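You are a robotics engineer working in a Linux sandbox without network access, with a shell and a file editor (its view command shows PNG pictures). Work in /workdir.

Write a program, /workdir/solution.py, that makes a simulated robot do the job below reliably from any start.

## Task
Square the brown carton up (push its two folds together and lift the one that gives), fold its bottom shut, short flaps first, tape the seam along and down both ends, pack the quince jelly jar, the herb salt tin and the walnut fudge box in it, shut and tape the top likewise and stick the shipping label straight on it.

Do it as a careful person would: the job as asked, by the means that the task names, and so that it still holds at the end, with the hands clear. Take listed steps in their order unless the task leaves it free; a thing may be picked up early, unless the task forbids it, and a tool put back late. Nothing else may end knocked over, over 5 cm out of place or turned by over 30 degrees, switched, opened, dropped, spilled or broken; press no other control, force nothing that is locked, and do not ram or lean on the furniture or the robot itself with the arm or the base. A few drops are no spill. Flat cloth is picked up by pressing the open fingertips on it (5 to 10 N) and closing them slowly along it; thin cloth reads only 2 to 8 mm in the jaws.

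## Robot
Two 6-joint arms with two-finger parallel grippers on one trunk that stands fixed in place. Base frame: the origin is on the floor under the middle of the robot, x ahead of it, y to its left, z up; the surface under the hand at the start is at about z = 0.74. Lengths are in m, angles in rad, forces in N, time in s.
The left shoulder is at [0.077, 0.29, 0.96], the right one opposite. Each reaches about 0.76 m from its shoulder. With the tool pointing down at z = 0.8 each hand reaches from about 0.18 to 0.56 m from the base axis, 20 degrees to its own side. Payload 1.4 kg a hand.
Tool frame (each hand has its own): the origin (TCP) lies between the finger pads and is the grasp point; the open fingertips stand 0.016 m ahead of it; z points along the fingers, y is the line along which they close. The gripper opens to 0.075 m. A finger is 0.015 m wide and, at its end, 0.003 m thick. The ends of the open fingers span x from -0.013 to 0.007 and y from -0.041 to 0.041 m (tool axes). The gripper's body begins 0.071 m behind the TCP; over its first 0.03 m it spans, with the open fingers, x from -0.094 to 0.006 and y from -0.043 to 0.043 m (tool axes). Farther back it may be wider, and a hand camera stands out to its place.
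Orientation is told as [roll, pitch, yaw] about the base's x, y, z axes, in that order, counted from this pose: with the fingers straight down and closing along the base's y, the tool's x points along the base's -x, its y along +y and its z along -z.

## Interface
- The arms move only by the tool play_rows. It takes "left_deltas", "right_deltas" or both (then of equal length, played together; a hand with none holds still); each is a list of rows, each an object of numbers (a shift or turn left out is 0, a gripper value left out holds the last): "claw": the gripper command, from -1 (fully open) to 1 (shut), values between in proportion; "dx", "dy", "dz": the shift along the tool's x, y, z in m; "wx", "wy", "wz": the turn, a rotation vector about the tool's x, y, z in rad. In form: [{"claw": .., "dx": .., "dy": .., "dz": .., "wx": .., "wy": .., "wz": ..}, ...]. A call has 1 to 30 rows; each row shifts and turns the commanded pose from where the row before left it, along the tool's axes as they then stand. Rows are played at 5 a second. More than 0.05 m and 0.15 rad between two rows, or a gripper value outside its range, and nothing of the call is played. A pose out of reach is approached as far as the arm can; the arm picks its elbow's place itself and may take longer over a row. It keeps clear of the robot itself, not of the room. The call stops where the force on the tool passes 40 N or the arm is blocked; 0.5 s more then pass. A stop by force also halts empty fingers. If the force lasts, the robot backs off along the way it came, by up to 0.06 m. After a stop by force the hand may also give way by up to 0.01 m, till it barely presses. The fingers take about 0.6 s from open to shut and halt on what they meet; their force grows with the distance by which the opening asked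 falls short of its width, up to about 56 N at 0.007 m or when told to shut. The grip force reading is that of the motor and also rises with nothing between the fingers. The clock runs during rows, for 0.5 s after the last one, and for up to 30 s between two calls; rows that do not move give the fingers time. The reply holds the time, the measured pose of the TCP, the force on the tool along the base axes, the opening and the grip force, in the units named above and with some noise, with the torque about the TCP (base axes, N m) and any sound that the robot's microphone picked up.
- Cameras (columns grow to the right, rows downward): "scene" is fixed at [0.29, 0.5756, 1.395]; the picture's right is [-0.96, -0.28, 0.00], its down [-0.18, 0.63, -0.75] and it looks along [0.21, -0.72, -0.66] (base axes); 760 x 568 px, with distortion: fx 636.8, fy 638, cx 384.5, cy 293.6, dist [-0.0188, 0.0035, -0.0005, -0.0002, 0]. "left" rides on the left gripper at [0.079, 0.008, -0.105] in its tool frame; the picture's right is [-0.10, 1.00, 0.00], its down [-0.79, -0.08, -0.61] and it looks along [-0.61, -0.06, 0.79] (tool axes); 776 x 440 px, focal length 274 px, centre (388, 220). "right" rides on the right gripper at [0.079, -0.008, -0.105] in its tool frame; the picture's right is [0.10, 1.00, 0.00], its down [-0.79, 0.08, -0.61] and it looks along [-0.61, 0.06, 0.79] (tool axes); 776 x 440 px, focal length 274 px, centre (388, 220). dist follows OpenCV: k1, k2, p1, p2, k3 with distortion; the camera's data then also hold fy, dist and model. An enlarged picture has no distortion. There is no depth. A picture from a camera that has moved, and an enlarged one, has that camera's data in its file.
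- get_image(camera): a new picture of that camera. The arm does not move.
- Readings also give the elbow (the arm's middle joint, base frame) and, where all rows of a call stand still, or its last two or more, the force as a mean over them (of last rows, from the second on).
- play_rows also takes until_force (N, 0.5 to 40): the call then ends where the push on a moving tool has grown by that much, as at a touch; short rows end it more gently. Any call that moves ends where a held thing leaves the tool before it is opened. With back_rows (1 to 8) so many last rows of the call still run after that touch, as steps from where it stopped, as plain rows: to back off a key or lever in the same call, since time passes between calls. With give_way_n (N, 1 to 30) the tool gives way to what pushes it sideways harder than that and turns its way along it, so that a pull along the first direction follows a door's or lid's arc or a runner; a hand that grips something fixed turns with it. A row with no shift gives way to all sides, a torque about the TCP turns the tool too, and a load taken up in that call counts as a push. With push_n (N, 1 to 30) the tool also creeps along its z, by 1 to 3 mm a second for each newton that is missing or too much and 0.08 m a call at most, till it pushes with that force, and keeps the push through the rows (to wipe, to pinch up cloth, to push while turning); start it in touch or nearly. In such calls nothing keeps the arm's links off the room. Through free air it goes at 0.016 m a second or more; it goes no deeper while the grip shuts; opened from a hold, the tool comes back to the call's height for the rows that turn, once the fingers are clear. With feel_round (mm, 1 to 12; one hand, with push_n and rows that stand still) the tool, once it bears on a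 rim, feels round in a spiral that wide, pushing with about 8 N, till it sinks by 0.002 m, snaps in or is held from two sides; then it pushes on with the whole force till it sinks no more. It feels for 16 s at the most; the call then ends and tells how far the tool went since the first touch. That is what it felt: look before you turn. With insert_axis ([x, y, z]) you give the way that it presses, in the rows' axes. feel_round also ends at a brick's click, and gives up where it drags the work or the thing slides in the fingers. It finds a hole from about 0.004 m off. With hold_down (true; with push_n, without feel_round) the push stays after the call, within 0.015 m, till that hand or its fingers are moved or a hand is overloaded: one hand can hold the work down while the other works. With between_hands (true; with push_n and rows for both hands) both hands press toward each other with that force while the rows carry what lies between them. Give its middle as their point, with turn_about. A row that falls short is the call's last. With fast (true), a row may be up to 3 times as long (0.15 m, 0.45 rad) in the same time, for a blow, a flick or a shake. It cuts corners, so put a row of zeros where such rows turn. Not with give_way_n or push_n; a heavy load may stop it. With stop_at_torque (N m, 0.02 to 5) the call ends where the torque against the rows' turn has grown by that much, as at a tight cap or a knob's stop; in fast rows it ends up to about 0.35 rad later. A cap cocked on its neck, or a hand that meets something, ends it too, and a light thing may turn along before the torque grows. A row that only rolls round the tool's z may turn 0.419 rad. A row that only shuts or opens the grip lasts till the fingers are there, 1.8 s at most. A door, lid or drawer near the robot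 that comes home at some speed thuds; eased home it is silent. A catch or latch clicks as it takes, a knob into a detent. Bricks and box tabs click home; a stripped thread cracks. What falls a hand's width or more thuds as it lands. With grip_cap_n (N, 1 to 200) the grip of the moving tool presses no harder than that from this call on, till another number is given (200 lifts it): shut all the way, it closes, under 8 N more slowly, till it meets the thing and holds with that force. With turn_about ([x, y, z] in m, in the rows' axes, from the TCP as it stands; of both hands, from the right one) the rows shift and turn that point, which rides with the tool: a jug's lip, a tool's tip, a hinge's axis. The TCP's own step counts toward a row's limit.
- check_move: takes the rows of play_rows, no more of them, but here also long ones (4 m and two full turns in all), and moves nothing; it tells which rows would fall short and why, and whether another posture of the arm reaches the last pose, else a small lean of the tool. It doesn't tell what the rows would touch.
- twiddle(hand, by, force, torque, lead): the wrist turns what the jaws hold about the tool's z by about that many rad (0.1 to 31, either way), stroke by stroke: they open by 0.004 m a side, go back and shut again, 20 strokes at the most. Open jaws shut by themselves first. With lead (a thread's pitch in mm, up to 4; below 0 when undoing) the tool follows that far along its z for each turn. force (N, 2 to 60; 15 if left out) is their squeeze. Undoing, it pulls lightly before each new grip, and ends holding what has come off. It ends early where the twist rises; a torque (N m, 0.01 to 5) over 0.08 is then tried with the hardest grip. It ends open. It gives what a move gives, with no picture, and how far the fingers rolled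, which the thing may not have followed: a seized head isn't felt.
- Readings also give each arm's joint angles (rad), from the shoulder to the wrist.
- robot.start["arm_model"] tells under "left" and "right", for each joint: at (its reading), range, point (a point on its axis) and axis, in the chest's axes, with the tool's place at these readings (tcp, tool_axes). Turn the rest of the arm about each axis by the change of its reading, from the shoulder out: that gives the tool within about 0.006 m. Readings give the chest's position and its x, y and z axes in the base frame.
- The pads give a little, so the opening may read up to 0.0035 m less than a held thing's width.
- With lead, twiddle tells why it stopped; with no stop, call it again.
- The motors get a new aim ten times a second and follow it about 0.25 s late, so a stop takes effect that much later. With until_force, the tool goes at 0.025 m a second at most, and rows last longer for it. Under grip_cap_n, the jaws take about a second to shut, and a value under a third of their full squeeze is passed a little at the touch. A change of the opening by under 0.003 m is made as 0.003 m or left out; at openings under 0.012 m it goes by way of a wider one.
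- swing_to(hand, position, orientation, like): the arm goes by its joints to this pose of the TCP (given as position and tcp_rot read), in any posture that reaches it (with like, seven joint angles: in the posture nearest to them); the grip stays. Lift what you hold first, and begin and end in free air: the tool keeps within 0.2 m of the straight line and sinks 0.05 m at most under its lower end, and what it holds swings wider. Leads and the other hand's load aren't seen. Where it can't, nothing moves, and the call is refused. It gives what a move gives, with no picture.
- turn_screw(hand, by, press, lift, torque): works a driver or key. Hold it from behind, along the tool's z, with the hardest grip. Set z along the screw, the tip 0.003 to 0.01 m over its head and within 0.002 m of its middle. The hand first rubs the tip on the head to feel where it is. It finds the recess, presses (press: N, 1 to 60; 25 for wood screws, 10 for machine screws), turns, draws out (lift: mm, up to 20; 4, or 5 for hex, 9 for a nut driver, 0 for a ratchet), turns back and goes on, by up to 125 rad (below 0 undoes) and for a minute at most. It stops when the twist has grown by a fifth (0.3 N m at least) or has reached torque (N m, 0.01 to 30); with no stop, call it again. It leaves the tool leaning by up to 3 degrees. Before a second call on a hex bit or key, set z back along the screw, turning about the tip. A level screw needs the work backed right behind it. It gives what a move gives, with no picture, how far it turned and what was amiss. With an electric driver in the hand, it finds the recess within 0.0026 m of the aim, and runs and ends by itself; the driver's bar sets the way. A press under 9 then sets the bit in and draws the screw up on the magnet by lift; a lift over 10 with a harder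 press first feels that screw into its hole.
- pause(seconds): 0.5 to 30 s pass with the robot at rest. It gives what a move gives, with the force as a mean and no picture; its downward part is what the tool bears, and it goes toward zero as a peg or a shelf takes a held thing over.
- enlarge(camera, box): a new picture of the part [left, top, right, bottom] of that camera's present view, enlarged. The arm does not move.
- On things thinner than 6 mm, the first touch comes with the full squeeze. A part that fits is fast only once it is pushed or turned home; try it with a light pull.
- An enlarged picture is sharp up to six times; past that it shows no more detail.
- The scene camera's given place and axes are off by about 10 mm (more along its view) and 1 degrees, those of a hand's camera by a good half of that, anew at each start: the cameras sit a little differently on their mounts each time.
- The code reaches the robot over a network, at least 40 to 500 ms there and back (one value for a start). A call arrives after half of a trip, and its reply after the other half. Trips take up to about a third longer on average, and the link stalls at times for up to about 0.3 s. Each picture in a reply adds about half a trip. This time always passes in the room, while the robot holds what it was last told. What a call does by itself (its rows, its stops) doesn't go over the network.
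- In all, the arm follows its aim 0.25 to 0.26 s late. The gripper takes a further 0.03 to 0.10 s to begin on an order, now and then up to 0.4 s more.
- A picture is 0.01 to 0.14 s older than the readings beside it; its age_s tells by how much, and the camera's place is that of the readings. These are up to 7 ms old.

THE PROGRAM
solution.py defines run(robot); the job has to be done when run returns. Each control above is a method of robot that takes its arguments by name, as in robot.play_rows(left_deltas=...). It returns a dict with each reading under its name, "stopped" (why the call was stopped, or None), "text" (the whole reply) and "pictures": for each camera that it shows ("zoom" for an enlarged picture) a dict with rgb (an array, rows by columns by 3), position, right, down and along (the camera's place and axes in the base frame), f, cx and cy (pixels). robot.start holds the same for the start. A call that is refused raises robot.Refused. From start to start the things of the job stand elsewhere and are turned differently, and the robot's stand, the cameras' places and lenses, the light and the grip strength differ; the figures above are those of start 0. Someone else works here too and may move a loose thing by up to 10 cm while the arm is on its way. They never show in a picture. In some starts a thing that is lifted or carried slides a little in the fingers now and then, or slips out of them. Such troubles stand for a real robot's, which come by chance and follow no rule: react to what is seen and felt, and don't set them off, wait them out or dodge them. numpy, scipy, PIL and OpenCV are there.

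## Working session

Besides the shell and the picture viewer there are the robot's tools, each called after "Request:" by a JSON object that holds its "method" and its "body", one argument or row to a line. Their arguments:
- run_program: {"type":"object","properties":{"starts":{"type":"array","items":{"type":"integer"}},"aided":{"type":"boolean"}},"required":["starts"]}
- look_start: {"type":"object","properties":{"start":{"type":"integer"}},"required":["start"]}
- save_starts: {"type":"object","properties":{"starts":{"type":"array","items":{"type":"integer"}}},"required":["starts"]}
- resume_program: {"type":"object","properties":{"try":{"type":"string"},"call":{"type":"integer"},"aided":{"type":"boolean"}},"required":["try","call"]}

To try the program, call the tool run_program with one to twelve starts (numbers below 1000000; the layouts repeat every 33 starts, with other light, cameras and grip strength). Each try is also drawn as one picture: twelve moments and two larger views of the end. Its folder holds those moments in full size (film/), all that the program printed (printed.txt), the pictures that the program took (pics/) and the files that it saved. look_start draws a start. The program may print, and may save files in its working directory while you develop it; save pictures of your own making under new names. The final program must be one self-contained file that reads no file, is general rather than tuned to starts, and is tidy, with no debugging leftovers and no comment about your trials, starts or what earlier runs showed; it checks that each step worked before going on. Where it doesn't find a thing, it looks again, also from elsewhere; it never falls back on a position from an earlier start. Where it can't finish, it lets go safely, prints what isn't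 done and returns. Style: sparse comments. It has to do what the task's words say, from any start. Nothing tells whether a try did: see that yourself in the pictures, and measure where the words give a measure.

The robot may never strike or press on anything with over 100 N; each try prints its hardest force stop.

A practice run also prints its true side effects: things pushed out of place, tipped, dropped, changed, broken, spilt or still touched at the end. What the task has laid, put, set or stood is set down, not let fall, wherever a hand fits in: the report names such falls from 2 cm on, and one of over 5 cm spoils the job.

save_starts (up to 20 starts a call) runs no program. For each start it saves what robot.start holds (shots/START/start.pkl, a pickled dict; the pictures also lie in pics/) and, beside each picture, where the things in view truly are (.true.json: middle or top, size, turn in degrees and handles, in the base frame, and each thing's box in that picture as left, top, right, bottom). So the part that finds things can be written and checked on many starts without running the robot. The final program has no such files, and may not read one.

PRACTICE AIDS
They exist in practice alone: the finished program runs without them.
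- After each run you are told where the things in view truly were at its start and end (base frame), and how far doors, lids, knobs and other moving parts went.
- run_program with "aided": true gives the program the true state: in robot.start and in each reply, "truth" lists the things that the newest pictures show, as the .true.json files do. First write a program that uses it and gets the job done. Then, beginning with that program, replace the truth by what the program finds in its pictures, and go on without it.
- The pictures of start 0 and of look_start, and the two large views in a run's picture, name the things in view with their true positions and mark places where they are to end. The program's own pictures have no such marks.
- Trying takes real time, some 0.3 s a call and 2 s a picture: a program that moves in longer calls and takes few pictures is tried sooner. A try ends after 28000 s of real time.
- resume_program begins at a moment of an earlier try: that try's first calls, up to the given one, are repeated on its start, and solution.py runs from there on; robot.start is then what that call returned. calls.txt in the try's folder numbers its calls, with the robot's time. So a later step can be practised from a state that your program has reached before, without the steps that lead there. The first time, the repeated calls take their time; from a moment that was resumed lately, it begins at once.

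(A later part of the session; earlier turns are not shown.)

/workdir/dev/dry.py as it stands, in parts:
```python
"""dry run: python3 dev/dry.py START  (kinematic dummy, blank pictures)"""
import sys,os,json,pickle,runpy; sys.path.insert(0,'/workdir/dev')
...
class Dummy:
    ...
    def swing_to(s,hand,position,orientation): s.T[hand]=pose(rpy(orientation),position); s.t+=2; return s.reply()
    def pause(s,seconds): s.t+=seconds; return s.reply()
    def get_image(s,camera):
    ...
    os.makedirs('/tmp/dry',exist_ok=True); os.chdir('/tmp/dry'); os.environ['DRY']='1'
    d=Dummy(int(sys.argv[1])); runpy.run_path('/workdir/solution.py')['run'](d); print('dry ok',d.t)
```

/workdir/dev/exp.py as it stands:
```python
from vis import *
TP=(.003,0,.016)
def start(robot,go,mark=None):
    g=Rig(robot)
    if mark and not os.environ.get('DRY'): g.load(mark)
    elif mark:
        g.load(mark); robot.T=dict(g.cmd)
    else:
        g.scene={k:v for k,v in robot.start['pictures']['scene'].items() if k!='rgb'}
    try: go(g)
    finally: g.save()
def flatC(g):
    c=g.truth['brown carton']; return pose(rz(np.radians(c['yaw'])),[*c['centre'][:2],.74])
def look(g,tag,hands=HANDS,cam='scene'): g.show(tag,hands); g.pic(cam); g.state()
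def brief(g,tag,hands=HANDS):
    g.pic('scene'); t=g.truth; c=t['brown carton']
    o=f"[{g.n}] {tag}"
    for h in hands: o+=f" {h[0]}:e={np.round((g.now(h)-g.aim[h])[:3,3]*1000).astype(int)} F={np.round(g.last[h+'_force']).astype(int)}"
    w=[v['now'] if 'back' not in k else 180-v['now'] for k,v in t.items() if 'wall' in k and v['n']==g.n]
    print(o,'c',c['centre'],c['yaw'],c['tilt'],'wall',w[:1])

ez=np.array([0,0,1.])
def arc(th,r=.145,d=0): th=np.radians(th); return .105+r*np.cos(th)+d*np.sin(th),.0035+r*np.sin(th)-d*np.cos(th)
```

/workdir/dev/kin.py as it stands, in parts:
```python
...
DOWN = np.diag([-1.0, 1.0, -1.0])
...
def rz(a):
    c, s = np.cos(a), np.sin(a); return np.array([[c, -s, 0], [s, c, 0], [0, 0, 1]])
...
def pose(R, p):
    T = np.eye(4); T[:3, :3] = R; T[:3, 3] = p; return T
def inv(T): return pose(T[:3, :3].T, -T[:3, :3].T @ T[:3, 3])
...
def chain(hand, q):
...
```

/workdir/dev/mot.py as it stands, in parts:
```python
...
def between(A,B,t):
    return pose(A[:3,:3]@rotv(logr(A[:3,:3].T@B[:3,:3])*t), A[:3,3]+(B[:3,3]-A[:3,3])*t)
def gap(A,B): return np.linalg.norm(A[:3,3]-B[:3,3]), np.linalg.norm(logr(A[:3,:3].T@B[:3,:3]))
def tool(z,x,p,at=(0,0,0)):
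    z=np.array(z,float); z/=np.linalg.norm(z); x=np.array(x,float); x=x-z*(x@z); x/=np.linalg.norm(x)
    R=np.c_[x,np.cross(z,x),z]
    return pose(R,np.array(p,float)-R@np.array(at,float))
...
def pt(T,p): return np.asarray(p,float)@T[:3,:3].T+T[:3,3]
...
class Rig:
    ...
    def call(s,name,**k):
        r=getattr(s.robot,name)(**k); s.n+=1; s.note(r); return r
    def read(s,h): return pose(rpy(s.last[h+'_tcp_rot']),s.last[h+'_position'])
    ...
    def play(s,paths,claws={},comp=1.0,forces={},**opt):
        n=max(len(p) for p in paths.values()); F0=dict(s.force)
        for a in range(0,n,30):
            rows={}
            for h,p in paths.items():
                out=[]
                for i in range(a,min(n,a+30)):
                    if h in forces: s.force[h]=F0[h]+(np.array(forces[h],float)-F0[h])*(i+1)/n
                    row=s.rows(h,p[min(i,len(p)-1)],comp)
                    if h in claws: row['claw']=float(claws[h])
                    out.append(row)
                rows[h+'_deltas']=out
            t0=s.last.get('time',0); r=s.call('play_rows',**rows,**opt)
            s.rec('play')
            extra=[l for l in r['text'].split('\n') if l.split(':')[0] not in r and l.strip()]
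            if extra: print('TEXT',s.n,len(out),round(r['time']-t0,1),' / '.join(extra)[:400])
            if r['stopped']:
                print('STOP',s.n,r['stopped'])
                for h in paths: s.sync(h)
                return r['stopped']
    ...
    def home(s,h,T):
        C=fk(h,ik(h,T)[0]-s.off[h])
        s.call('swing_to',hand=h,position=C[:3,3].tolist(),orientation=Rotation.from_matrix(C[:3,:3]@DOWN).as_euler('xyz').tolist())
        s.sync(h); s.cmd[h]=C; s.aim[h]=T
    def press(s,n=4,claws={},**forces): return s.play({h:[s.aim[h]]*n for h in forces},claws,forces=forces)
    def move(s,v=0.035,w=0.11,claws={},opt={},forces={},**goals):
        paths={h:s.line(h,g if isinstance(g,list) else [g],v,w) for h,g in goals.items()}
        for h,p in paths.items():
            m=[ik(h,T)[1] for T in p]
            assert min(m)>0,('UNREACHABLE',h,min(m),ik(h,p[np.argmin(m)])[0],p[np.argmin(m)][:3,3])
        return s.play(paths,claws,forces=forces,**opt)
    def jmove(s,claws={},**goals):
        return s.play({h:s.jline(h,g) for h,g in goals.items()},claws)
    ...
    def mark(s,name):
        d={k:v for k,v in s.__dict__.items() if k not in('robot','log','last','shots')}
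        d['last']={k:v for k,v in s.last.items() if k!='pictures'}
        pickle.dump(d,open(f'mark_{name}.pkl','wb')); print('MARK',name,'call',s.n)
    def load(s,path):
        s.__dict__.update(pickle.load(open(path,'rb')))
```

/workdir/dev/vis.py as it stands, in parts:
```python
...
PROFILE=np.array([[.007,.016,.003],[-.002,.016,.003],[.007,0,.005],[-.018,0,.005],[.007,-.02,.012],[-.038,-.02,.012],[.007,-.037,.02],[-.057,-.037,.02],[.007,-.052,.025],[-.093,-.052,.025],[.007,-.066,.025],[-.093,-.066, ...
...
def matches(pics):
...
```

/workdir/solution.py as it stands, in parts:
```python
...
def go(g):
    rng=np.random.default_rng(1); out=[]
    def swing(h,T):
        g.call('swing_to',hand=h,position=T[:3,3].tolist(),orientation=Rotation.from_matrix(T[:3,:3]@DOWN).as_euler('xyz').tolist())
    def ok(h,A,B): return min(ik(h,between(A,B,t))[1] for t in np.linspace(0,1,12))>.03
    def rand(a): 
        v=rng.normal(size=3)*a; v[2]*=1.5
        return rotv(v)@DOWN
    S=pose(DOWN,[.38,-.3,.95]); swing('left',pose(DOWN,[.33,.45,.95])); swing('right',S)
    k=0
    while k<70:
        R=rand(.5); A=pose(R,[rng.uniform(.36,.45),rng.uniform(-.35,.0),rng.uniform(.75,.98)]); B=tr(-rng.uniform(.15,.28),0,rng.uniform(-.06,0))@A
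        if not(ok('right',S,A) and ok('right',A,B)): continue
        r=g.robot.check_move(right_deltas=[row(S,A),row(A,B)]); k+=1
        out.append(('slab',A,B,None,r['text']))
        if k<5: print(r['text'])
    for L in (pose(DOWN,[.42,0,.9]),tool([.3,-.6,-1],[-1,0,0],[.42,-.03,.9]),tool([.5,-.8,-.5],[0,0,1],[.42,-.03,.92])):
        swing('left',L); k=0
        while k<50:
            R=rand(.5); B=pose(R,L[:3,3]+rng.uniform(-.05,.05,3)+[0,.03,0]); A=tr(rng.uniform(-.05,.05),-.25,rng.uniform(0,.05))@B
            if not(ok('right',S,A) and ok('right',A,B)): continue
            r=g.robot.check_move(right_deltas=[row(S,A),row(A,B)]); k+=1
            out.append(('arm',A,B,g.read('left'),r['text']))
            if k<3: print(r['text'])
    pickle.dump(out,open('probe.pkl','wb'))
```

```bash
cd /workdir && python3 - <<'E'
s=open('solution.py').read()
s=s.replace("swing('left',pose(DOWN,[.33,.45,.95])); swing('right',S)","g.home('left',pose(DOWN,[.33,.35,.95])); swing('right',S)")
s=s.replace("        swing('left',L); k=0","        pickle.dump(out,open('probe.pkl','wb')); g.jmove(left=L); k=0")
open('solution.py','w').write(s)
s=open('dev/mot.py').read()
s=s.replace("""            extra=[l for l in r['text'].split('\\n') if l.split(':')[0] not in r and l.strip()]
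            if extra: print('TEXT',s.n,len(out),round(r['time']-t0,1),' / '.join(extra)[:400])""","""            extra=[l for l in r['text'].split('\\n') if l.strip() and not any(l.startswith(k) for k in ('time','left_','right_','chest','left joints','right joints','stopped'))]
            if extra: print('TEXT',s.n,len(out),round(r['time']-t0,1),' / '.join(extra)[:400])
            assert not any('out of reach' in k for k in r),'OUT OF REACH'""")
open('dev/mot.py','w').write(s)
E
```

```text
(no output)
```

Request:
{"method": "run_program", "body": {
  "starts": [3],
  "aided": true
}}

```text
start 3: the program crashed; ended at 17 s after 72 calls; force stops 0; side effects: none; picture: runs/017_start3/film.png
truly, at the start (base frame, m): brown carton middle [0.445, -0.167, 0.742], turned -90.0 degrees; quince jelly jar middle [0.446, 0.01, 0.777], turned -90.0 degrees; brown carton inside top [0.398, -0.167, 0.816], turned -90.0 degrees; herb salt tin middle [0.446, 0.11, 0.77], turned -90.0 degrees; walnut fudge box middle [0.317, 0.093, 0.758], turned 64.0 degrees; shipping label middle [0.559, 0.05, 0.815], turned -90.0 degrees; brown carton left bottom flap middle [0.359, -0.135, 0.748], turned to 0.0 degrees (shut 90.0, open 0.0); brown carton front bottom flap middle [0.355, -0.167, 0.742], turned to 0.0 degrees (shut 90.0, open 0.0); brown carton left wall middle [0.445, -0.135, 0.748], turned to 2.0 degrees (shut 90.0, open 0.0); brown carton back bottom flap middle [0.355, -0.312, 0.751], turned to 0.0 degrees (shut 90.0, open 0.0); brown carton right bottom flap middle [0.359, -0.345, 0.744], turned to -0.0 degrees (shut 90.0, open 0.0); brown carton back wall middle [0.445, -0.312, 0.751], turned to 178.0 degrees (shut 90.0, open 0.0);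 brown carton left top flap middle [0.532, -0.135, 0.748], turned to 0.0 degrees (shut 90.0, open 0.0); brown carton front top flap middle [0.536, -0.167, 0.742], turned to 0.0 degrees (shut 90.0, open 0.0); brown carton right wall middle [0.445, -0.345, 0.744], turned to 2.0 degrees (shut 90.0, open 0.0); label stand middle [0.589, 0.05, 0.777], turned -90.0 degrees
truly, at the end (base frame, m): brown carton middle [0.445, -0.167, 0.742], turned -90.0 degrees; quince jelly jar middle [0.446, 0.01, 0.777], turned -90.0 degrees; brown carton inside top [0.398, -0.167, 0.816], turned -90.0 degrees; herb salt tin middle [0.446, 0.11, 0.77], turned -90.0 degrees; walnut fudge box middle [0.317, 0.093, 0.758], turned 64.0 degrees; shipping label middle [0.559, 0.05, 0.815], turned -90.0 degrees; brown carton back bottom flap middle [0.355, -0.312, 0.751], turned to 0.0 degrees (shut 90.0, open 0.0); brown carton right bottom flap middle [0.359, -0.345, 0.744], turned to -0.0 degrees (shut 90.0, open 0.0); brown carton back wall middle [0.445, -0.312, 0.751], turned to 178.0 degrees (shut 90.0, open 0.0); brown carton right wall middle [0.445, -0.345, 0.744], turned to 2.0 degrees (shut 90.0, open 0.0); brown carton front bottom flap middle [0.355, -0.167, 0.742], turned to 0.0 degrees (shut 90.0, open 0.0); brown carton back top flap middle [0.535, -0.312, 0.751], turned to 0.0 degrees (shut 90.0, open 0.0); brown carton right top flap middle [0.532, -0.345, 0.744], turned to -0.0 degrees (shut 90.0, open 0.0); brown carton left bottom flap middle [0.359, -0.135, 0.748], turned to 0.0 degrees (shut 90.0, open 0.0); brown carton left wall middle [0.445, -0.135, 0.748], turned to 2.0 degrees (shut 90.0, open 0.0); brown carton front top flap middle [0.536, -0.167, 0.742],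 turned to 0.0 degrees (shut 90.0, open 0.0)
truly, parts that move: brown carton left bottom flap turns from 90 (shut) to 0 (open) degrees: 0 at the start, 0 to 0 on the way, 0 at the end; brown carton front bottom flap turns from 90 (shut) to 0 (open) degrees: 0 at the start, 0 to 0 on the way, 0 at the end; brown carton left wall turns from 90 (shut) to 0 (open) degrees: 2 at the start, 2 to 2 on the way, 2 at the end; brown carton back bottom flap turns from 90 (shut) to 0 (open) degrees: 0 at the start, 0 to 0 on the way, 0 at the end; brown carton right bottom flap turns from 90 (shut) to 0 (open) degrees: -0 at the start, -0 to -0 on the way, -0 at the end; brown carton back wall turns from 90 (shut) to 0 (open) degrees: 178 at the start, 178 to 178 on the way, 178 at the end; brown carton left top flap turns from 90 (shut) to 0 (open) degrees: 0 at the start, 0 to 0 on the way, 0 at the end; brown carton front top flap turns from 90 (shut) to 0 (open) degrees: 0 at the start, 0 to 0 on the way, 0 at the end
every row is in reach
right hand would fall short: row 2 (row 2: the arm would meet the robot's body; short by 0.038 m and 0.0 rad; no clear posture reaches the last pose from here)
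right hand would fall short: row 2 (row 2: the arm would meet the robot's body; short by 0.033 m and 0.0 rad; no clear posture reaches the last pose from here)
every row is in reach
Traceback (most recent call last):
  File "solution.py", line 3, in run
    def run(robot): start(robot,go)
                    ~~~~~^^^^^^^^^^
  File "/workdir/dev/exp.py", line 10, in start
    try: go(g)
         ~~^^^
  File "solution.py", line 23, in go
    pickle.dump(out,open('probe.pkl','wb')); g.jmove(left=L); k=0
                                             ~~~~~~~^^^^^^^^
  File "/workdir/dev/mot.py", line 95, in jmove
    return s.play({h:s.jline(h,g) for h,g in goals.items()},claws)
                     ~~~~~~~^^^^^
  File "/workdir/dev/mot.py", line 81, in jline
    assert m>0,(h,qb,m)
           ^^^
AssertionError: ('left', array([0.6385, 1.1737, 0.3225, 1.6454, 1.5708, 0.6385]), np.float64(-0.10936656916897514))
```

```bash
cd /workdir && python3 - <<'E'
s=open('solution.py').read()
s=s.replace("(pose(DOWN,[.42,0,.9]),tool([.3,-.6,-1],[-1,0,0],[.42,-.03,.9])","(pose(DOWN,[.33,0.02,.88]),tool([.4,-.6,-1],[-1,0,0],[.40,-.03,.9])")
s=s.replace("k<70","k<1")
open('solution.py','w').write(s)
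s=open('dev/dry.py').read()
s=s.replace("    def pause(s","    def check_move(s,**k): return dict(text='',stopped=None)\n    def pause(s")
open('dev/dry.py','w').write(s)
E
timeout 100 python3 dev/dry.py 3 | tail -2
cat > dev/col.py <<'E'
from vis import *
def boxpts(lo,hi,step=.012):
    g=[np.linspace(a,b,max(2,int((b-a)/step)+1)) for a,b in zip(lo,hi)]
    P=np.stack(np.meshgrid(*g,indexing='ij'),-1).reshape(-1,3)
    return P[((np.isclose(P,lo))|(np.isclose(P,hi))).any(1)]
def parts(width=.075):
    F=np.vstack([[[x,s*(width/2+t*u),z] for x,z,t in PROFILE for u in (0,1)] for s in (-1,1)])
    a=np.linspace(0,6.28,12,endpoint=False)
    return dict(finger=F,body=boxpts([-.095,-.042,-.086],[.007,.042,-.062]),cyl=np.array([[-.044+.029*np.cos(t),.029*np.sin(t),z] for t in a for z in np.arange(-.086,-.2,-.015)]),
      cam=boxpts([.077,-.011,-.132],[.099,.011,-.11]),stalk=np.array([[x,0,-.122] for x in np.arange(-.02,.08,.01)]))
E
cat > tmp/p1.py <<'E'
import sys,re; sys.path.insert(0,'/workdir/dev')
from col import *
for kind,A,B,L,t in pickle.load(open('runs/017_start3/probe.pkl','rb')):
    m=re.search(r'row 2: ([^;]*); short by ([\d.]+)',t)
    if not m or 'row 1' in t: continue
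    T=between(B,A,float(m[2])/gap(A,B)[0])
    o=''
    for k,P in parts().items():
        W=pt(T,P); i=W[:,0].argmin(); o+=f' {k} {W[i,[0,2]].round(3)} zmin {W[:,2].min():.3f}' if W[i,0]<.21 else ''
    print(m[1][-12:],o)
E
python3 tmp/p1.py
```

```text
robot's body  finger [0.159 0.874] zmin 0.794 body [0.167 0.895] zmin 0.871 cyl [0.189 1.004] zmin 0.900 cam [0.102 0.93 ] zmin 0.909 stalk [0.133 0.925] zmin 0.925
robot's body  finger [0.13  0.893] zmin 0.830 body [0.128 0.913] zmin 0.893 cyl [0.099 1.019] zmin 0.932 cam [0.052 0.908] zmin 0.890 stalk [0.082 0.917] zmin 0.917
robot's body  finger [0.207 0.711] zmin 0.706 cam [0.16  0.853] zmin 0.847 stalk [0.193 0.858] zmin 0.839
robot's body  finger [0.164 0.892] zmin 0.807 body [0.175 0.911] zmin 0.884 cyl [0.205 1.017] zmin 0.912 cam [0.117 0.945] zmin 0.922 stalk [0.147 0.938] zmin 0.938
robot's body  finger [0.154 0.74 ] zmin 0.733 body [0.173 0.816] zmin 0.785 cam [0.11  0.883] zmin 0.876 stalk [0.143 0.886] zmin 0.864
robot's body  finger [0.102 0.873] zmin 0.850 body [0.114 0.886] zmin 0.859 cyl [0.121 0.989] zmin 0.895 cam [0.207 1.022] zmin 1.002 stalk [0.176 0.955] zmin 0.955
robot's body  cam [0.164 0.855] zmin 0.826 stalk [0.196 0.849] zmin 0.849
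robot's body  finger [0.14  0.912] zmin 0.834 body [0.142 0.931] zmin 0.908 cyl [0.143 1.038] zmin 0.938 cam [0.06  0.944] zmin 0.923 stalk [0.093 0.944] zmin 0.944
robot's body  finger [0.172 0.908] zmin 0.865 body [0.179 0.975] zmin 0.929 cyl [0.207 0.973] zmin 0.957 cam [0.095 1.   ] zmin 0.988 stalk [0.126 1.004] zmin 1.003
robot's body  cam [0.164 0.833] zmin 0.806 stalk [0.196 0.827] zmin 0.827
robot's body  cyl [0.196 1.071] zmin 0.977 cam [0.118 0.97 ] zmin 0.951 stalk [0.148 0.976] zmin 0.976
robot's body  finger [0.163 0.876] zmin 0.773 body [0.182 0.877] zmin 0.841 cam [0.17  0.886] zmin 0.876 stalk [0.198 0.898] zmin 0.898
robot's body  finger [0.16  0.897] zmin 0.829 body [0.173 0.907] zmin 0.892 cam [0.119 0.968] zmin 0.965 stalk [0.15  0.976] zmin 0.964
robot's body  finger [0.162 0.86 ] zmin 0.769 body [0.181 0.863] zmin 0.838 cam [0.17  0.865] zmin 0.858 stalk [0.194 0.882] zmin 0.882
robot's body  finger [0.188 0.856] zmin 0.802 body [0.181 0.879] zmin 0.860 cyl [0.139 0.982] zmin 0.903 cam [0.091 0.876] zmin 0.859 stalk [0.122 0.888] zmin 0.888
robot's body  finger [0.162 0.789] zmin 0.737 body [0.179 0.804] zmin 0.750 cam [0.154 0.9  ] zmin 0.888 stalk [0.18  0.898] zmin 0.850
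robot's body  finger [0.164 0.824] zmin 0.773 body [0.183 0.882] zmin 0.830 cam [0.145 0.875] zmin 0.861 stalk [0.177 0.884] zmin 0.884
robot's body  finger [0.142 0.897] zmin 0.823 body [0.146 0.915] zmin 0.894 cyl [0.142 1.021] zmin 0.925 cam [0.076 0.918] zmin 0.898 stalk [0.107 0.921] zmin 0.921
robot's body  finger [0.209 0.828] zmin 0.768 cyl [0.183 0.961] zmin 0.873 cam [0.154 0.861] zmin 0.843 stalk [0.182 0.869] zmin 0.869
robot's body  finger [0.173 0.909] zmin 0.827 body [0.181 0.929] zmin 0.905 cyl [0.207 1.036] zmin 0.931 cam [0.108 0.965] zmin 0.943 stalk [0.14  0.958] zmin 0.958
robot's body  body [0.21  0.932] zmin 0.895 cam [0.112 0.951] zmin 0.926 stalk [0.143 0.946] zmin 0.946
robot's body  finger [0.155 0.878] zmin 0.784 body [0.151 0.892] zmin 0.853 cyl [0.141 0.986] zmin 0.891 cam [0.056 0.891] zmin 0.867 stalk [0.088 0.891] zmin 0.891
robot's body  finger [0.161 0.776] zmin 0.773 body [0.18 0.85] zmin 0.818 cam [0.129 0.926] zmin 0.919 stalk [0.162 0.929] zmin 0.901
robot's body  cam [0.16  0.858] zmin 0.855 stalk [0.192 0.868] zmin 0.859
robot's body  finger [0.16  0.876] zmin 0.800 body [0.177 0.899] zmin 0.852 cyl [0.209 0.993] zmin 0.886 cam [0.151 0.971] zmin 0.944 stalk [0.176 0.956] zmin 0.935
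robot's body  finger [0.164 0.81 ] zmin 0.777 body [0.181 0.882] zmin 0.847 cam [0.129 0.914] zmin 0.905 stalk [0.162 0.92 ] zmin 0.919
robot's body  finger [0.164 0.826] zmin 0.804 body [0.169 0.901] zmin 0.877 cyl [0.197 0.913] zmin 0.905 cam [0.084 0.941] zmin 0.935 stalk [0.114 0.949] zmin 0.947
robot's body  finger [0.164 0.812] zmin 0.743 body [0.176 0.822] zmin 0.805 cam [0.119 0.885] zmin 0.881 stalk [0.151 0.892] zmin 0.877
robot's body  finger [0.167 0.843] zmin 0.812 body [0.193 0.915] zmin 0.883
robot's body  finger [0.146 0.758] zmin 0.728 body [0.186 0.825] zmin 0.756 cam [0.161 0.894] zmin 0.878 stalk [0.193 0.889] zmin 0.852
robot's body  finger [0.183 0.915] zmin 0.845 body [0.182 0.932] zmin 0.911 cyl [0.164 1.034] zmin 0.943 cam [0.104 0.921] zmin 0.902 stalk [0.136 0.928] zmin 0.928
robot's body  finger [0.184 0.821] zmin 0.761 body [0.185 0.848] zmin 0.828 cyl [0.194 0.962] zmin 0.858 cam [0.093 0.897] zmin 0.878 stalk [0.125 0.896] zmin 0.896
robot's body  finger [0.158 0.891] zmin 0.858 body [0.151 0.918] zmin 0.904 cyl [0.099 1.01 ] zmin 0.941 cam [0.078 0.944] zmin 0.931 stalk [0.105 0.954] zmin 0.954
robot's body  finger [0.144 0.895] zmin 0.814 body [0.149 0.911] zmin 0.884 cyl [0.151 1.015] zmin 0.918 cam [0.085 0.909] zmin 0.888 stalk [0.116 0.912] zmin 0.912
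robot's body  finger [0.167 0.793] zmin 0.735 body [0.173 0.821] zmin 0.799 cyl [0.134 0.915] zmin 0.827 cam [0.197 0.874] zmin 0.855 stalk [0.198 0.873] zmin 0.872
robot's body  finger [0.161 0.918] zmin 0.828 body [0.166 0.931] zmin 0.893 cyl [0.168 1.027] zmin 0.932 cam [0.098 0.918] zmin 0.895 stalk [0.13  0.922] zmin 0.922
robot's body  finger [0.164 0.844] zmin 0.842 body [0.177 0.919] zmin 0.894 cam [0.126 0.991] zmin 0.985 stalk [0.158 0.996] zmin 0.973Traceback (most recent call last):
  File "/workdir/dev/dry.py", line 38, in <module>
    d=Dummy(int(sys.argv[1])); runpy.run_path('/workdir/solution.py')['run'](d); print('dry ok',d.t)
                               ~~~~~~~~~~~~~~~~~~~~~~~~~~~~~~~~~~~~~~~~~~~~~^^^
  File "/workdir/solution.py", line 3, in run
    def run(robot): start(robot,go)
                    ~~~~~^^^^^^^^^^
  File "/workdir/dev/exp.py", line 10, in start
    try: go(g)
         ~~^^^
  File "/workdir/solution.py", line 23, in go
    pickle.dump(out,open('probe.pkl','wb')); g.jmove(left=L); k=0
                                             ~~~~~~~^^^^^^^^
  File "/workdir/dev/mot.py", line 95, in jmove
    return s.play({h:s.jline(h,g) for h,g in goals.items()},claws)
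                     ~~~~~~~^^^^^
  File "/workdir/dev/mot.py", line 81, in jline
    assert m>0,(h,qb,m)
           ^^^
AssertionError: ('left', array([ 0.6056,  0.3985,  2.3786, -0.683 ,  1.2139,  2.9426]), np.float64(-0.883639197468371))
```

Request:
{"method": "run_program", "body": {
  "starts": [3],
  "aided": true
}}

```text
start 3: the program crashed; ended at 29 s after 105 calls; force stops 0; side effects: none; picture: runs/018_start3/film.png
truly, at the start (base frame, m): brown carton middle [0.445, -0.167, 0.742], turned -90.0 degrees; quince jelly jar middle [0.446, 0.01, 0.777], turned -90.0 degrees; brown carton inside top [0.398, -0.167, 0.816], turned -90.0 degrees; herb salt tin middle [0.446, 0.11, 0.77], turned -90.0 degrees; walnut fudge box middle [0.317, 0.093, 0.758], turned 64.0 degrees; shipping label middle [0.559, 0.05, 0.815], turned -90.0 degrees; brown carton left bottom flap middle [0.359, -0.135, 0.748], turned to 0.0 degrees (shut 90.0, open 0.0); brown carton front bottom flap middle [0.355, -0.167, 0.742], turned to 0.0 degrees (shut 90.0, open 0.0); brown carton left wall middle [0.445, -0.135, 0.748], turned to 2.0 degrees (shut 90.0, open 0.0); brown carton back bottom flap middle [0.355, -0.312, 0.751], turned to 0.0 degrees (shut 90.0, open 0.0); brown carton right bottom flap middle [0.359, -0.345, 0.744], turned to -0.0 degrees (shut 90.0, open 0.0); brown carton back wall middle [0.445, -0.312, 0.751], turned to 178.0 degrees (shut 90.0, open 0.0); brown carton left top flap middle [0.532, -0.135, 0.748], turned to 0.0 degrees (shut 90.0, open 0.0); brown carton front top flap middle [0.536, -0.167, 0.742], turned to 0.0 degrees (shut 90.0, open 0.0); brown carton right wall middle [0.445, -0.345, 0.744], turned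 to 2.0 degrees (shut 90.0, open 0.0); label stand middle [0.589, 0.05, 0.777], turned -90.0 degrees
truly, at the end (base frame, m): brown carton middle [0.445, -0.167, 0.742], turned -90.0 degrees; quince jelly jar middle [0.446, 0.01, 0.777], turned -90.0 degrees; brown carton inside top [0.398, -0.167, 0.816], turned -90.0 degrees; herb salt tin middle [0.446, 0.11, 0.77], turned -90.0 degrees; walnut fudge box middle [0.317, 0.093, 0.758], turned 64.0 degrees; shipping label middle [0.559, 0.05, 0.815], turned -90.0 degrees; brown carton left bottom flap middle [0.359, -0.135, 0.748], turned to 0.0 degrees (shut 90.0, open 0.0); brown carton left wall middle [0.445, -0.135, 0.748], turned to 2.0 degrees (shut 90.0, open 0.0); brown carton back bottom flap middle [0.355, -0.312, 0.751], turned to 0.0 degrees (shut 90.0, open 0.0); brown carton front bottom flap middle [0.355, -0.167, 0.742], turned to 0.0 degrees (shut 90.0, open 0.0); brown carton right bottom flap middle [0.359, -0.345, 0.744], turned to -0.0 degrees (shut 90.0, open 0.0); brown carton back wall middle [0.445, -0.312, 0.751], turned to 178.0 degrees (shut 90.0, open 0.0); brown carton right wall middle [0.445, -0.345, 0.744], turned to 2.0 degrees (shut 90.0, open 0.0); brown carton left top flap middle [0.532, -0.135, 0.748], turned to 0.0 degrees (shut 90.0, open 0.0); label stand middle [0.589, 0.05, 0.777], turned -90.0 degrees; brown carton front top flap middle [0.536, -0.167, 0.742], turned to 0.0 degrees (shut 90.0, open 0.0)
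truly, parts that move: brown carton left bottom flap turns from 90 (shut) to 0 (open) degrees: 0 at the start, 0 to 0 on the way, 0 at the end; brown carton front bottom flap turns from 90 (shut) to 0 (open) degrees: 0 at the start, 0 to 0 on the way, 0 at the end; brown carton left wall turns from 90 (shut) to 0 (open) degrees: 2 at the start, 2 to 2 on the way, 2 at the end; brown carton back bottom flap turns from 90 (shut) to 0 (open) degrees: 0 at the start, 0 to 0 on the way, 0 at the end; brown carton right bottom flap turns from 90 (shut) to 0 (open) degrees: -0 at the start, -0 to -0 on the way, -0 at the end; brown carton back wall turns from 90 (shut) to 0 (open) degrees: 178 at the start, 178 to 178 on the way, 178 at the end; brown carton left top flap turns from 90 (shut) to 0 (open) degrees: 0 at the start, 0 to 0 on the way, 0 at the end; brown carton front top flap turns from 90 (shut) to 0 (open) degrees: 0 at the start, 0 to 0 on the way, 0 at the end
every row is in reach
right hand would fall short: row 2 (row 2: the arm would meet the other arm; short by 0.154 m and 0.0 rad; no clear posture reaches the last pose from here; it does with the tool turned by [-0.279, -0.436, -0.035] rad about the base axes)
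right hand would fall short: row 2 (row 2: the arm would meet the other arm; short by 0.168 m and 0.0 rad; no clear posture reaches the last pose from here; it does with the tool turned by [-0.017, -0.262, 0.052] rad about the base axes)
right hand would fall short: row 2 (row 2: the arm would meet the other arm; short by 0.064 m and 0.0 rad; no clear posture reaches the last pose from here; it does with the tool turned by [0.052, -0.454, 0.262] rad about the base axes)
every row is in reach
Traceback (most recent call last):
  File "solution.py", line 3, in run
    def run(robot): start(robot,go)
                    ~~~~~^^^^^^^^^^
  File "/workdir/dev/exp.py", line 10, in start
    try: go(g)
         ~~^^^
  File "solution.py", line 23, in go
    pickle.dump(out,open('probe.pkl','wb')); g.jmove(left=L); k=0
                                             ~~~~~~~^^^^^^^^
  File "/workdir/dev/mot.py", line 95, in jmove
    return s.play({h:s.jline(h,g) for h,g in goals.items()},claws)
                     ~~~~~~~^^^^^
  File "/workdir/dev/mot.py", line 81, in jline
    assert m>0,(h,qb,m)
           ^^^
AssertionError: ('left', array([ 0.6056,  0.3985,  2.3786, -0.683 ,  1.2139,  2.9426]), np.float64(-0.883639197468371))
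```

```bash
cd /workdir && cat > tmp/p2.py <<'E'
import sys,re; sys.path.insert(0,'/workdir/dev')
from col import *
from scipy.spatial.distance import cdist
def allparts(h,T):
    q=ik(h,T)[0]; _,P,ax=chain(h,q); D={k:pt(T,v) for k,v in parts().items()}
    t=np.linspace(0,1,12)[:,None]
    D['fore']=P[2]+(P[3]-P[2])*t; D['link4']=P[3]+(P[4]-P[3])*t
    return D
o=[]
for kind,A,B,L,t in pickle.load(open('runs/018_start3/probe.pkl','rb')):
    m=re.search(r'row 2: ([^;]*); short by ([\d.]+)',t)
    if not m or 'row 1' in t or kind!='arm': continue
    T=between(B,A,float(m[2])/gap(A,B)[0]); a=allparts('left',L); b=allparts('right',T)
    d=sorted((cdist(a[i],b[j]).min()-.035*((i in('fore','link4'))+(j in('fore','link4'))),i,j) for i in a for j in b)
    o.append(f"{d[0][0]*1000:.0f} {d[0][1]}-{d[0][2]}")
print(' | '.join(sorted(o,key=lambda s:int(s.split()[0]))))
E
python3 tmp/p2.py
```

```text
-8 link4-cam | -3 link4-cam | 0 cyl-finger | -0 cam-link4 | 0 cam-link4 | -0 cam-link4 | 0 link4-finger | 1 finger-finger | 1 body-body | 1 finger-body | 1 body-body | 1 finger-body | 1 body-body | 2 body-body | 2 body-body | 2 finger-finger | 2 body-finger | 2 body-body | 2 body-finger | 2 body-body | 2 finger-cyl | 2 body-finger | 2 finger-finger | 2 body-stalk | 2 cam-body | 2 finger-finger | 3 finger-body | 3 body-finger | 3 body-finger | 3 body-finger | 3 finger-finger | 3 finger-body | 3 cyl-body | 3 body-body | 3 finger-body | 3 finger-cyl | 3 body-finger | 3 body-finger | 3 finger-body | 3 finger-link4 | 4 finger-body | 4 body-finger | 4 finger-body | 4 body-finger | 4 finger-finger | 4 cyl-finger | 4 body-body | 5 body-finger | 5 body-finger | 5 body-finger | 5 finger-body | 5 finger-finger | 5 finger-body | 5 body-body | 5 finger-body | 6 body-finger | 6 body-finger | 6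 finger-body | 6 body-finger | 8 finger-finger | 9 finger-finger | 9 body-finger | 9 finger-finger | 9 finger-finger | 9 cyl-cam | 10 finger-finger | 10 body-finger | 11 finger-finger | 11 finger-body | 12 body-finger | 12 finger-finger | 13 finger-body | 13 finger-finger | 13 finger-body | 20 finger-finger | 27 body-finger | 28 finger-finger | 31 cyl-finger
```

```bash
cd /workdir
cat > solution.py <<'E'
import sys; sys.path.insert(0,'/workdir/dev')
from exp import *
def run(robot): start(robot,go)
def go(g):
    C=flatC(g); ex=C[:3,0]
    def L(y,z): return C@tool([.5,.24,-1],[-1,0,0],[.015,y,z],(.006,0,.016))
    def R(x,z): return C@tool([-.3,.1,-1],[0,-1,0],[x,-.035,z],TP)
    g.home('left',pose(DOWN,[.33,.1,.95])); g.home('right',pose(DOWN,[.33,-.25,.95]))
    g.jmove(left=L(-.14,.08),right=R(.262,.1),claws={'left':1,'right':1})
    g.move(left=L(-.138,.012),right=R(.262,.02))
    g.move(left=L(-.136,.008),right=R(.258,.003),v=.005); brief(g,'before')
    g.move(left=L(-.121,.008),v=.005); brief(g,'in')
    g.move(left=L(-.121,.003),v=.005,forces={'left':-5*ez}); brief(g,'pin'); g.pic('left')
    g.move(right=R(.253,.002),v=.005,forces={'right':-2*ex}); brief(g,'touch')
    g.mark('pinned')
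    for a,b in ((2,8),(8,15),(15,30),(30,60),(60,88)):
        g.move(right=[R(arc(t,d=.0035)[0]+.003,arc(t,d=.0035)[1]-.003) for t in np.linspace(a,b,6)[1:]],v=.012); brief(g,f'arc {b}')
        g.mark(f'arc{b}')
    g.move(right=R(.14,.15),forces={'right':0*ez},v=.01); brief(g,'let go')
    g.call('pause',seconds=3); brief(g,'later')
E
python3 dev/dry.py 3 | tail -1
```

```text
dry ok 31.2
```

Request:
{"method": "run_program", "body": {
  "starts": [3],
  "aided": true
}}

```text
start 3: the program ran to its end; ended at 34 s after 27 calls; force stops 0; side effects: parcel front bottom is still touched; picture: runs/019_start3/film.png
truly, at the start (base frame, m): brown carton middle [0.445, -0.167, 0.742], turned -90.0 degrees; quince jelly jar middle [0.446, 0.01, 0.777], turned -90.0 degrees; brown carton inside top [0.398, -0.167, 0.816], turned -90.0 degrees; herb salt tin middle [0.446, 0.11, 0.77], turned -90.0 degrees; walnut fudge box middle [0.317, 0.093, 0.758], turned 64.0 degrees; shipping label middle [0.559, 0.05, 0.815], turned -90.0 degrees; brown carton left bottom flap middle [0.359, -0.135, 0.748], turned to 0.0 degrees (shut 90.0, open 0.0); brown carton front bottom flap middle [0.355, -0.167, 0.742], turned to 0.0 degrees (shut 90.0, open 0.0); brown carton left wall middle [0.445, -0.135, 0.748], turned to 2.0 degrees (shut 90.0, open 0.0); brown carton back bottom flap middle [0.355, -0.312, 0.751], turned to 0.0 degrees (shut 90.0, open 0.0); brown carton right bottom flap middle [0.359, -0.345, 0.744], turned to -0.0 degrees (shut 90.0, open 0.0); brown carton back wall middle [0.445, -0.312, 0.751], turned to 178.0 degrees (shut 90.0, open 0.0); brown carton left top flap middle [0.532, -0.135, 0.748], turned to 0.0 degrees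 (shut 90.0, open 0.0); brown carton front top flap middle [0.536, -0.167, 0.742], turned to 0.0 degrees (shut 90.0, open 0.0); brown carton right wall middle [0.445, -0.345, 0.744], turned to 2.0 degrees (shut 90.0, open 0.0); label stand middle [0.589, 0.05, 0.777], turned -90.0 degrees
truly, at the end (base frame, m): quince jelly jar middle [0.446, 0.01, 0.777], turned -90.0 degrees; brown carton inside top [0.401, -0.165, 0.816], turned -89.0 degrees; herb salt tin middle [0.446, 0.11, 0.77], turned -90.0 degrees; walnut fudge box middle [0.317, 0.093, 0.758], turned 64.0 degrees; shipping label middle [0.559, 0.05, 0.815], turned -90.0 degrees; brown carton front bottom flap middle [0.358, -0.166, 0.742], turned to -0.0 degrees (shut 90.0, open 0.0); brown carton left bottom flap middle [0.361, -0.133, 0.748], turned to 0.2 degrees (shut 90.0, open 0.0); brown carton left wall middle [0.447, -0.131, 0.748], turned to 2.0 degrees (shut 90.0, open 0.0); brown carton back bottom flap middle [0.362, -0.311, 0.751], turned to 0.1 degrees (shut 90.0, open 0.0); brown carton back wall middle [0.452, -0.309, 0.751], turned to 178.0 degrees (shut 90.0, open 0.0); brown carton right bottom flap middle [0.366, -0.343, 0.744], turned to -0.0 degrees (shut 90.0, open 0.0); brown carton right wall middle [0.452, -0.341, 0.744], turned to 2.0 degrees (shut 90.0, open 0.0); brown carton back top flap middle [0.542, -0.306, 0.751], turned to 0.1 degrees (shut 90.0, open 0.0); brown carton right top flap middle [0.539, -0.339, 0.744], turned to 0.3 degrees (shut 90.0, open 0.0); brown carton left top flap middle [0.533, -0.129, 0.748], turned to -0.2 degrees (shut 90.0, open 0.0); brown carton front top flap middle [0.538, -0.161, 0.742], turned to 0.6 degrees (shut 90.0, open 0.0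)
truly, parts that move: brown carton left bottom flap turns from 90 (shut) to 0 (open) degrees: 0 at the start, 0 to 0.2 on the way, 0.2 at the end; brown carton front bottom flap turns from 90 (shut) to 0 (open) degrees: 0 at the start, -0.4 to 0 on the way, -0 at the end; brown carton left wall turns from 90 (shut) to 0 (open) degrees: 2 at the start, 2 to 12.2 on the way, 2 at the end; brown carton back bottom flap turns from 90 (shut) to 0 (open) degrees: 0 at the start, 0 to 0.1 on the way, 0.1 at the end; brown carton right bottom flap turns from 90 (shut) to 0 (open) degrees: -0 at the start, -0 to -0 on the way, -0 at the end; brown carton back wall turns from 90 (shut) to 0 (open) degrees: 178 at the start, 167.8 to 178 on the way, 178 at the end; brown carton left top flap turns from 90 (shut) to 0 (open) degrees: 0 at the start, -0.2 to 0 on the way, -0.2 at the end; brown carton front top flap turns from 90 (shut) to 0 (open) degrees: 0 at the start, 0 to 0.6 on the way, 0.6 at the end
[6] before l:e=[-1 -1  2] F=[-3  4  2] r:e=[-1  1  1] F=[0 0 2] c [0.445, -0.167, 0.742] -90.0 0 wall [2.0]
[8] in l:e=[-2 -1  2] F=[-4  6  1] r:e=[-1  1  1] F=[ 0 -1  2] c [0.445, -0.167, 0.742] -90.0 0 wall [2.0]
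[10] pin l:e=[-4  1  0] F=[-1  2  7] r:e=[-2  2 -1] F=[-1  0  2] c [0.445, -0.167, 0.742] -90.0 0 wall [2.0]
[13] touch l:e=[-4  1  0] F=[-2  3  9] r:e=[-3  2 -1] F=[ 4 -5  0] c [0.445, -0.167, 0.742] -90.0 0 wall [2.0]
MARK pinned call 13
[15] arc 8 l:e=[-3  1  0] F=[-2  3  9] r:e=[-2  2 -5] F=[ 0 -3 -3] c [0.445, -0.167, 0.742] -90.0 0 wall [6.4]
MARK arc8 call 15
[17] arc 15 l:e=[-3  1  0] F=[-2  2  9] r:e=[ 0  2 -7] F=[-1 -2 -3] c [0.445, -0.167, 0.742] -90.0 0 wall [12.2]
MARK arc15 call 17
[19] arc 30 l:e=[-2  1  0] F=[-1  3  8] r:e=[-2  9 -1] F=[ 1  0 -2] c [0.445, -0.167, 0.742] -90.0 0 wall [2.0]
MARK arc30 call 19
[21] arc 60 l:e=[-2  1  0] F=[-2  2  8] r:e=[-4 10 -2] F=[ 4 -2  0] c [0.445, -0.167, 0.742] -90.0 0 wall [2.0]
MARK arc60 call 21
[23] arc 88 l:e=[-2  1  0] F=[-2  2  8] r:e=[-2  8 -2] F=[ 4 -2  0] c [0.445, -0.167, 0.742] -90.0 0 wall [2.0]
MARK arc88 call 23
[25] let go l:e=[-2  1  0] F=[-2  3  8] r:e=[0 4 0] F=[-4  1 -1] c [0.445, -0.167, 0.742] -90.0 0 wall [2.0]
[27] later l:e=[-2  1  0] F=[-2  3  8] r:e=[0 4 0] F=[-2  1 -1] c [0.445, -0.167, 0.742] -90.0 0 wall [2.0]
```

```bash
cd /workdir
cat > solution.py <<'E'
import sys; sys.path.insert(0,'/workdir/dev')
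from exp import *
def run(robot): start(robot,go,'/workdir/runs/019_start3/mark_pinned.pkl')
def go(g):
    C=flatC(g); ex=C[:3,0]
    def R(t,out=0):
        a=np.radians(np.interp(t,[2,8,30,60,100],[17,20,42,42,30])); x,z=arc(t,d=.0035)
        return C@tool([-np.sin(a),.1,-np.cos(a)],[0,-1,0],[x+.003+out,-.035,z+.001],(.003,0,.012))
    g.press(left=-8*ez+2*ex,right=-4*ex)
    for a,b,S,L in ((2,8,4,1.2),(8,15,4,2),(15,30,4,2),(30,45,3,1.5),(45,60,3,1),(60,75,2.5,.5),(75,90,2.5,0)):
        g.move(right=[R(t) for t in np.linspace(a,b,6)[1:]],v=.012,forces={'right':-S*ex+L*ez}); brief(g,f'arc {b}')
    g.mark('arc90'); g.pic('left'); g.pic('right')
    g.press(right=0*ez,left=-8*ez); brief(g,'no ff')
    g.move(right=[R(t,.01) for t in np.linspace(90,40,6)],v=.01); brief(g,'let go')
    g.call('pause',seconds=3); brief(g,'later')
E
python3 dev/dry.py 3 | tail -1
```

```text
dry ok 22.6
```

Request:
{"method": "resume_program", "body": {
  "try": "019_start3",
  "call": 13,
  "aided": true
}}

```text
start 3: the program ran to its end; ended at 44 s after 23 calls; force stops 0; side effects: none; picture: runs/020_start3/film.png
truly, at the start (base frame, m): brown carton middle [0.445, -0.167, 0.742], turned -90.0 degrees; quince jelly jar middle [0.446, 0.01, 0.777], turned -90.0 degrees; brown carton inside top [0.398, -0.167, 0.816], turned -90.0 degrees; herb salt tin middle [0.446, 0.11, 0.77], turned -90.0 degrees; walnut fudge box middle [0.317, 0.093, 0.758], turned 64.0 degrees; shipping label middle [0.559, 0.05, 0.815], turned -90.0 degrees; brown carton left bottom flap middle [0.359, -0.135, 0.748], turned to 0.0 degrees (shut 90.0, open 0.0); brown carton front bottom flap middle [0.355, -0.167, 0.742], turned to 0.0 degrees (shut 90.0, open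 0.0); brown carton left wall middle [0.445, -0.135, 0.748], turned to 2.0 degrees (shut 90.0, open 0.0); brown carton back bottom flap middle [0.355, -0.312, 0.751], turned to 0.0 degrees (shut 90.0, open 0.0); brown carton right bottom flap middle [0.359, -0.345, 0.744], turned to -0.0 degrees (shut 90.0, open 0.0); brown carton back wall middle [0.445, -0.312, 0.751], turned to 178.0 degrees (shut 90.0, open 0.0); brown carton left top flap middle [0.532, -0.135, 0.748], turned to 0.0 degrees (shut 90.0, open 0.0); brown carton front top flap middle [0.536, -0.167, 0.742], turned to 0.0 degrees (shut 90.0, open 0.0); brown carton right wall middle [0.445, -0.345, 0.744], turned to 2.0 degrees (shut 90.0, open 0.0); label stand middle [0.589, 0.05, 0.777], turned -90.0 degrees
truly, at the end (base frame, m): quince jelly jar middle [0.446, 0.01, 0.777], turned -90.0 degrees; brown carton inside top [0.402, -0.15, 0.816], turned -89.0 degrees; herb salt tin middle [0.446, 0.11, 0.77], turned -90.0 degrees; walnut fudge box middle [0.317, 0.093, 0.758], turned 64.0 degrees; shipping label middle [0.559, 0.05, 0.815], turned -90.0 degrees; brown carton front bottom flap middle [0.36, -0.151, 0.742], turned to 0.1 degrees (shut 90.0, open 0.0); brown carton left bottom flap middle [0.363, -0.118, 0.748], turned to 0.3 degrees (shut 90.0, open 0.0); brown carton back bottom flap middle [0.363, -0.296, 0.751], turned to 0.1 degrees (shut 90.0, open 0.0); brown carton right bottom flap middle [0.367, -0.328, 0.744], turned to -0.1 degrees (shut 90.0, open 0.0); brown carton right wall middle [0.453, -0.327, 0.744], turned to 2.1 degrees (shut 90.0, open 0.0); brown carton left wall middle [0.449, -0.116, 0.748], turned to 2.1 degrees (shut 90.0, open 0.0); brown carton back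 wall middle [0.453, -0.294, 0.751], turned to 177.9 degrees (shut 90.0, open 0.0); red tape gun middle [0.464, -0.54, 0.769], turned 0.0 degrees; brown carton right top flap middle [0.539, -0.325, 0.744], turned to 0.0 degrees (shut 90.0, open 0.0); brown carton back top flap middle [0.543, -0.292, 0.751], turned to 0.1 degrees (shut 90.0, open 0.0); brown carton left top flap middle [0.535, -0.115, 0.748], turned to -0.1 degrees (shut 90.0, open 0.0)
truly, parts that move: brown carton left bottom flap turns from 90 (shut) to 0 (open) degrees: 0 at the start, 0 to 0.5 on the way, 0.3 at the end; brown carton front bottom flap turns from 90 (shut) to 0 (open) degrees: 0 at the start, -0.4 to 0.1 on the way, 0.1 at the end; brown carton left wall turns from 90 (shut) to 0 (open) degrees: 2 at the start, 2 to 16.2 on the way, 2.1 at the end; brown carton back bottom flap turns from 90 (shut) to 0 (open) degrees: 0 at the start, 0 to 0.1 on the way, 0.1 at the end; brown carton right bottom flap turns from 90 (shut) to 0 (open) degrees: -0 at the start, -0.1 to -0 on the way, -0.1 at the end; brown carton back wall turns from 90 (shut) to 0 (open) degrees: 178 at the start, 163.8 to 178 on the way, 177.9 at the end; brown carton left top flap turns from 90 (shut) to 0 (open) degrees: 0 at the start, -0.1 to 0 on the way, -0.1 at the end; brown carton front top flap turns from 90 (shut) to 0 (open) degrees: 0 at the start, 0 to 0.5 on the way, 0.5 at the end
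[16] arc 8 l:e=[-5  1 -1] F=[-2  5 10] r:e=[ 0  3 -2] F=[ 0 -3 -4] c [0.446, -0.166, 0.742] -89.0 0 wall [7.3]
[18] arc 15 l:e=[-4  1 -1] F=[-3  4 11] r:e=[0 4 2] F=[-4  0 -1] c [0.447, -0.165, 0.742] -89.0 0 wall [16.2]
[20] arc 30 l:e=[-5  0 -3] F=[-2  4 11] r:e=[-1 20 13] F=[-6  4  1] c [0.45, -0.149, 0.742] -89.0 0 wall [2.1]
[22] arc 45 l:e=[-5  0 -3] F=[-1  5 11] r:e=[-7 17  7] F=[ 5 -4 -2] c [0.45, -0.149, 0.742] -89.0 0 wall [2.1]
[24] arc 60 l:e=[-5  0 -3] F=[-2  4 11] r:e=[-4 13  4] F=[ 4 -3 -1] c [0.45, -0.149, 0.742] -89.0 0 wall [2.1]
[26] arc 75 l:e=[-5  0 -3] F=[-2  4 10] r:e=[-4 11  3] F=[ 5 -2 -1] c [0.45, -0.149, 0.742] -89.0 0 wall [2.1]
[28] arc 90 l:e=[-5  0 -3] F=[-1  4 11] r:e=[-3 10  1] F=[ 5 -2  0] c [0.45, -0.149, 0.742] -89.0 0 wall [2.1]
MARK arc90 call 28
[32] no ff l:e=[-4  1 -4] F=[ 0  2 11] r:e=[-1  4 -3] F=[ 5 -2 -1] c [0.45, -0.149, 0.742] -89.0 0 wall [2.1]
[34] let go l:e=[-4  1 -4] F=[-2  2 12] r:e=[0 0 2] F=[-4  5  1] c [0.45, -0.149, 0.742] -89.0 0 wall [2.1]
[36] later l:e=[-4  1 -4] F=[-1  2 11] r:e=[0 0 2] F=[-4  4  0] c [0.45, -0.149, 0.742] -89.0 0 wall [2.1]
```

```bash
cd /workdir && cat >> dev/exp.py <<'E'
def cartonT(g):
    f=g.truth['front bottom flap']; t=g.truth['brown carton inside']; R=rz(np.radians(t['yaw']))
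    return pose(R,np.r_[np.array(f['pivot'][:2])+R[:2,1]*.053,.74])
def wall(g): return [v['now'] if 'back' not in k else round(180-v['now'],1) for k,v in g.truth.items() if 'wall' in k and v['n']==g.n][:1]
def rel(g,tag,hands=HANDS,cam='scene'):
    g.pic(cam); C=cartonT(g); o=f"[{g.n}] {tag}"
    for h in hands: o+=f" {h[0]}:{np.round(pt(inv(C)@g.now(h),TP)*1000).astype(int)} e={np.round(C[:3,:3].T@(g.now(h)-g.aim[h])[:3,3]*1000).astype(int)}"
    print(o,'c',C[:2,3].round(3),g.truth['brown carton inside']['yaw'],'wall',wall(g))
E
cat > solution.py <<'E'
import sys; sys.path.insert(0,'/workdir/dev')
from exp import *
def run(robot): start(robot,go)
def go(g):
    C=flatC(g); ex=C[:3,0]; ey=C[:3,1]
    def L(y,z): return C@tool([.5,.16,-1],[-1,0,0],[.02,y,z],(.006,0,.016))
    def R(t,out=0,up=0):
        a=np.radians(np.interp(t,[2,8,30,60,100],[17,22,42,42,30])); x,z=arc(t,d=.0035)
        return C@tool([-np.sin(a),.1,-np.cos(a)],[0,-1,0],[x+.003+out,-.04,z+.001+up],(.003,0,.012))
    g.home('left',pose(DOWN,[.33,.1,.95])); g.home('right',pose(DOWN,[.33,-.25,.95]))
    g.jmove(left=L(-.14,.08),right=R(2,.01,.1),claws={'left':1,'right':1})
    g.move(left=L(-.138,.012),right=R(2,.01,.015))
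    g.move(left=L(-.136,.007),right=R(2,.006),v=.005); rel(g,'before')
    g.move(left=L(-.119,.007),v=.005); rel(g,'in')
    g.move(left=L(-.118,.003),v=.005,forces={'left':-4*ez+1*ey}); rel(g,'pin')
    g.press(left=-8*ez+2.5*ey); rel(g,'pin2'); g.pic('left'); C=cartonT(g)
    g.move(right=R(2),v=.005,forces={'right':-2*ex}); rel(g,'touch')
    g.mark('pinned')
    for a,b,S,U in ((2,10,3,1.5),(10,20,3,1.5),(20,30,3,1.5),(30,45,2.5,1),(45,60,2,1),(60,75,2,.5),(75,90,2,0)):
        g.move(right=[R(t) for t in np.linspace(a,b,6)[1:]],v=.015,forces={'right':-S*ex+U*ez-.5*ey}); rel(g,f'arc {b}')
    g.mark('arc90'); g.pic('left'); g.pic('right')
    g.press(right=0*ez); rel(g,'no ff')
    g.move(right=[R(t,.01) for t in np.linspace(90,40,6)],v=.01); rel(g,'let go')
    g.call('pause',seconds=3); rel(g,'later')
E
python3 dev/dry.py 3 | tail -1
```

```text
Traceback (most recent call last):
  File "/workdir/dev/dry.py", line 38, in <module>
    d=Dummy(int(sys.argv[1])); runpy.run_path('/workdir/solution.py')['run'](d); print('dry ok',d.t)
                               ~~~~~~~~~~~~~~~~~~~~~~~~~~~~~~~~~~~~~~~~~~~~~^^^
  File "/workdir/solution.py", line 3, in run
    def run(robot): start(robot,go)
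                    ~~~~~^^^^^^^^^^
  File "/workdir/dev/exp.py", line 10, in start
    try: go(g)
         ~~^^^
  File "/workdir/solution.py", line 13, in go
    g.move(left=L(-.136,.007),right=R(2,.006),v=.005); rel(g,'before')
                                                       ~~~^^^^^^^^^^^^
  File "/workdir/dev/exp.py", line 29, in rel
    g.pic(cam); C=cartonT(g); o=f"[{g.n}] {tag}"
                  ~~~~~~~^^^
  File "/workdir/dev/exp.py", line 25, in cartonT
    f=g.truth['front bottom flap']; t=g.truth['brown carton inside']; R=rz(np.radians(t['yaw']))
                                      ~~~~~~~^^^^^^^^^^^^^^^^^^^^^^^
KeyError: 'brown carton inside'
```

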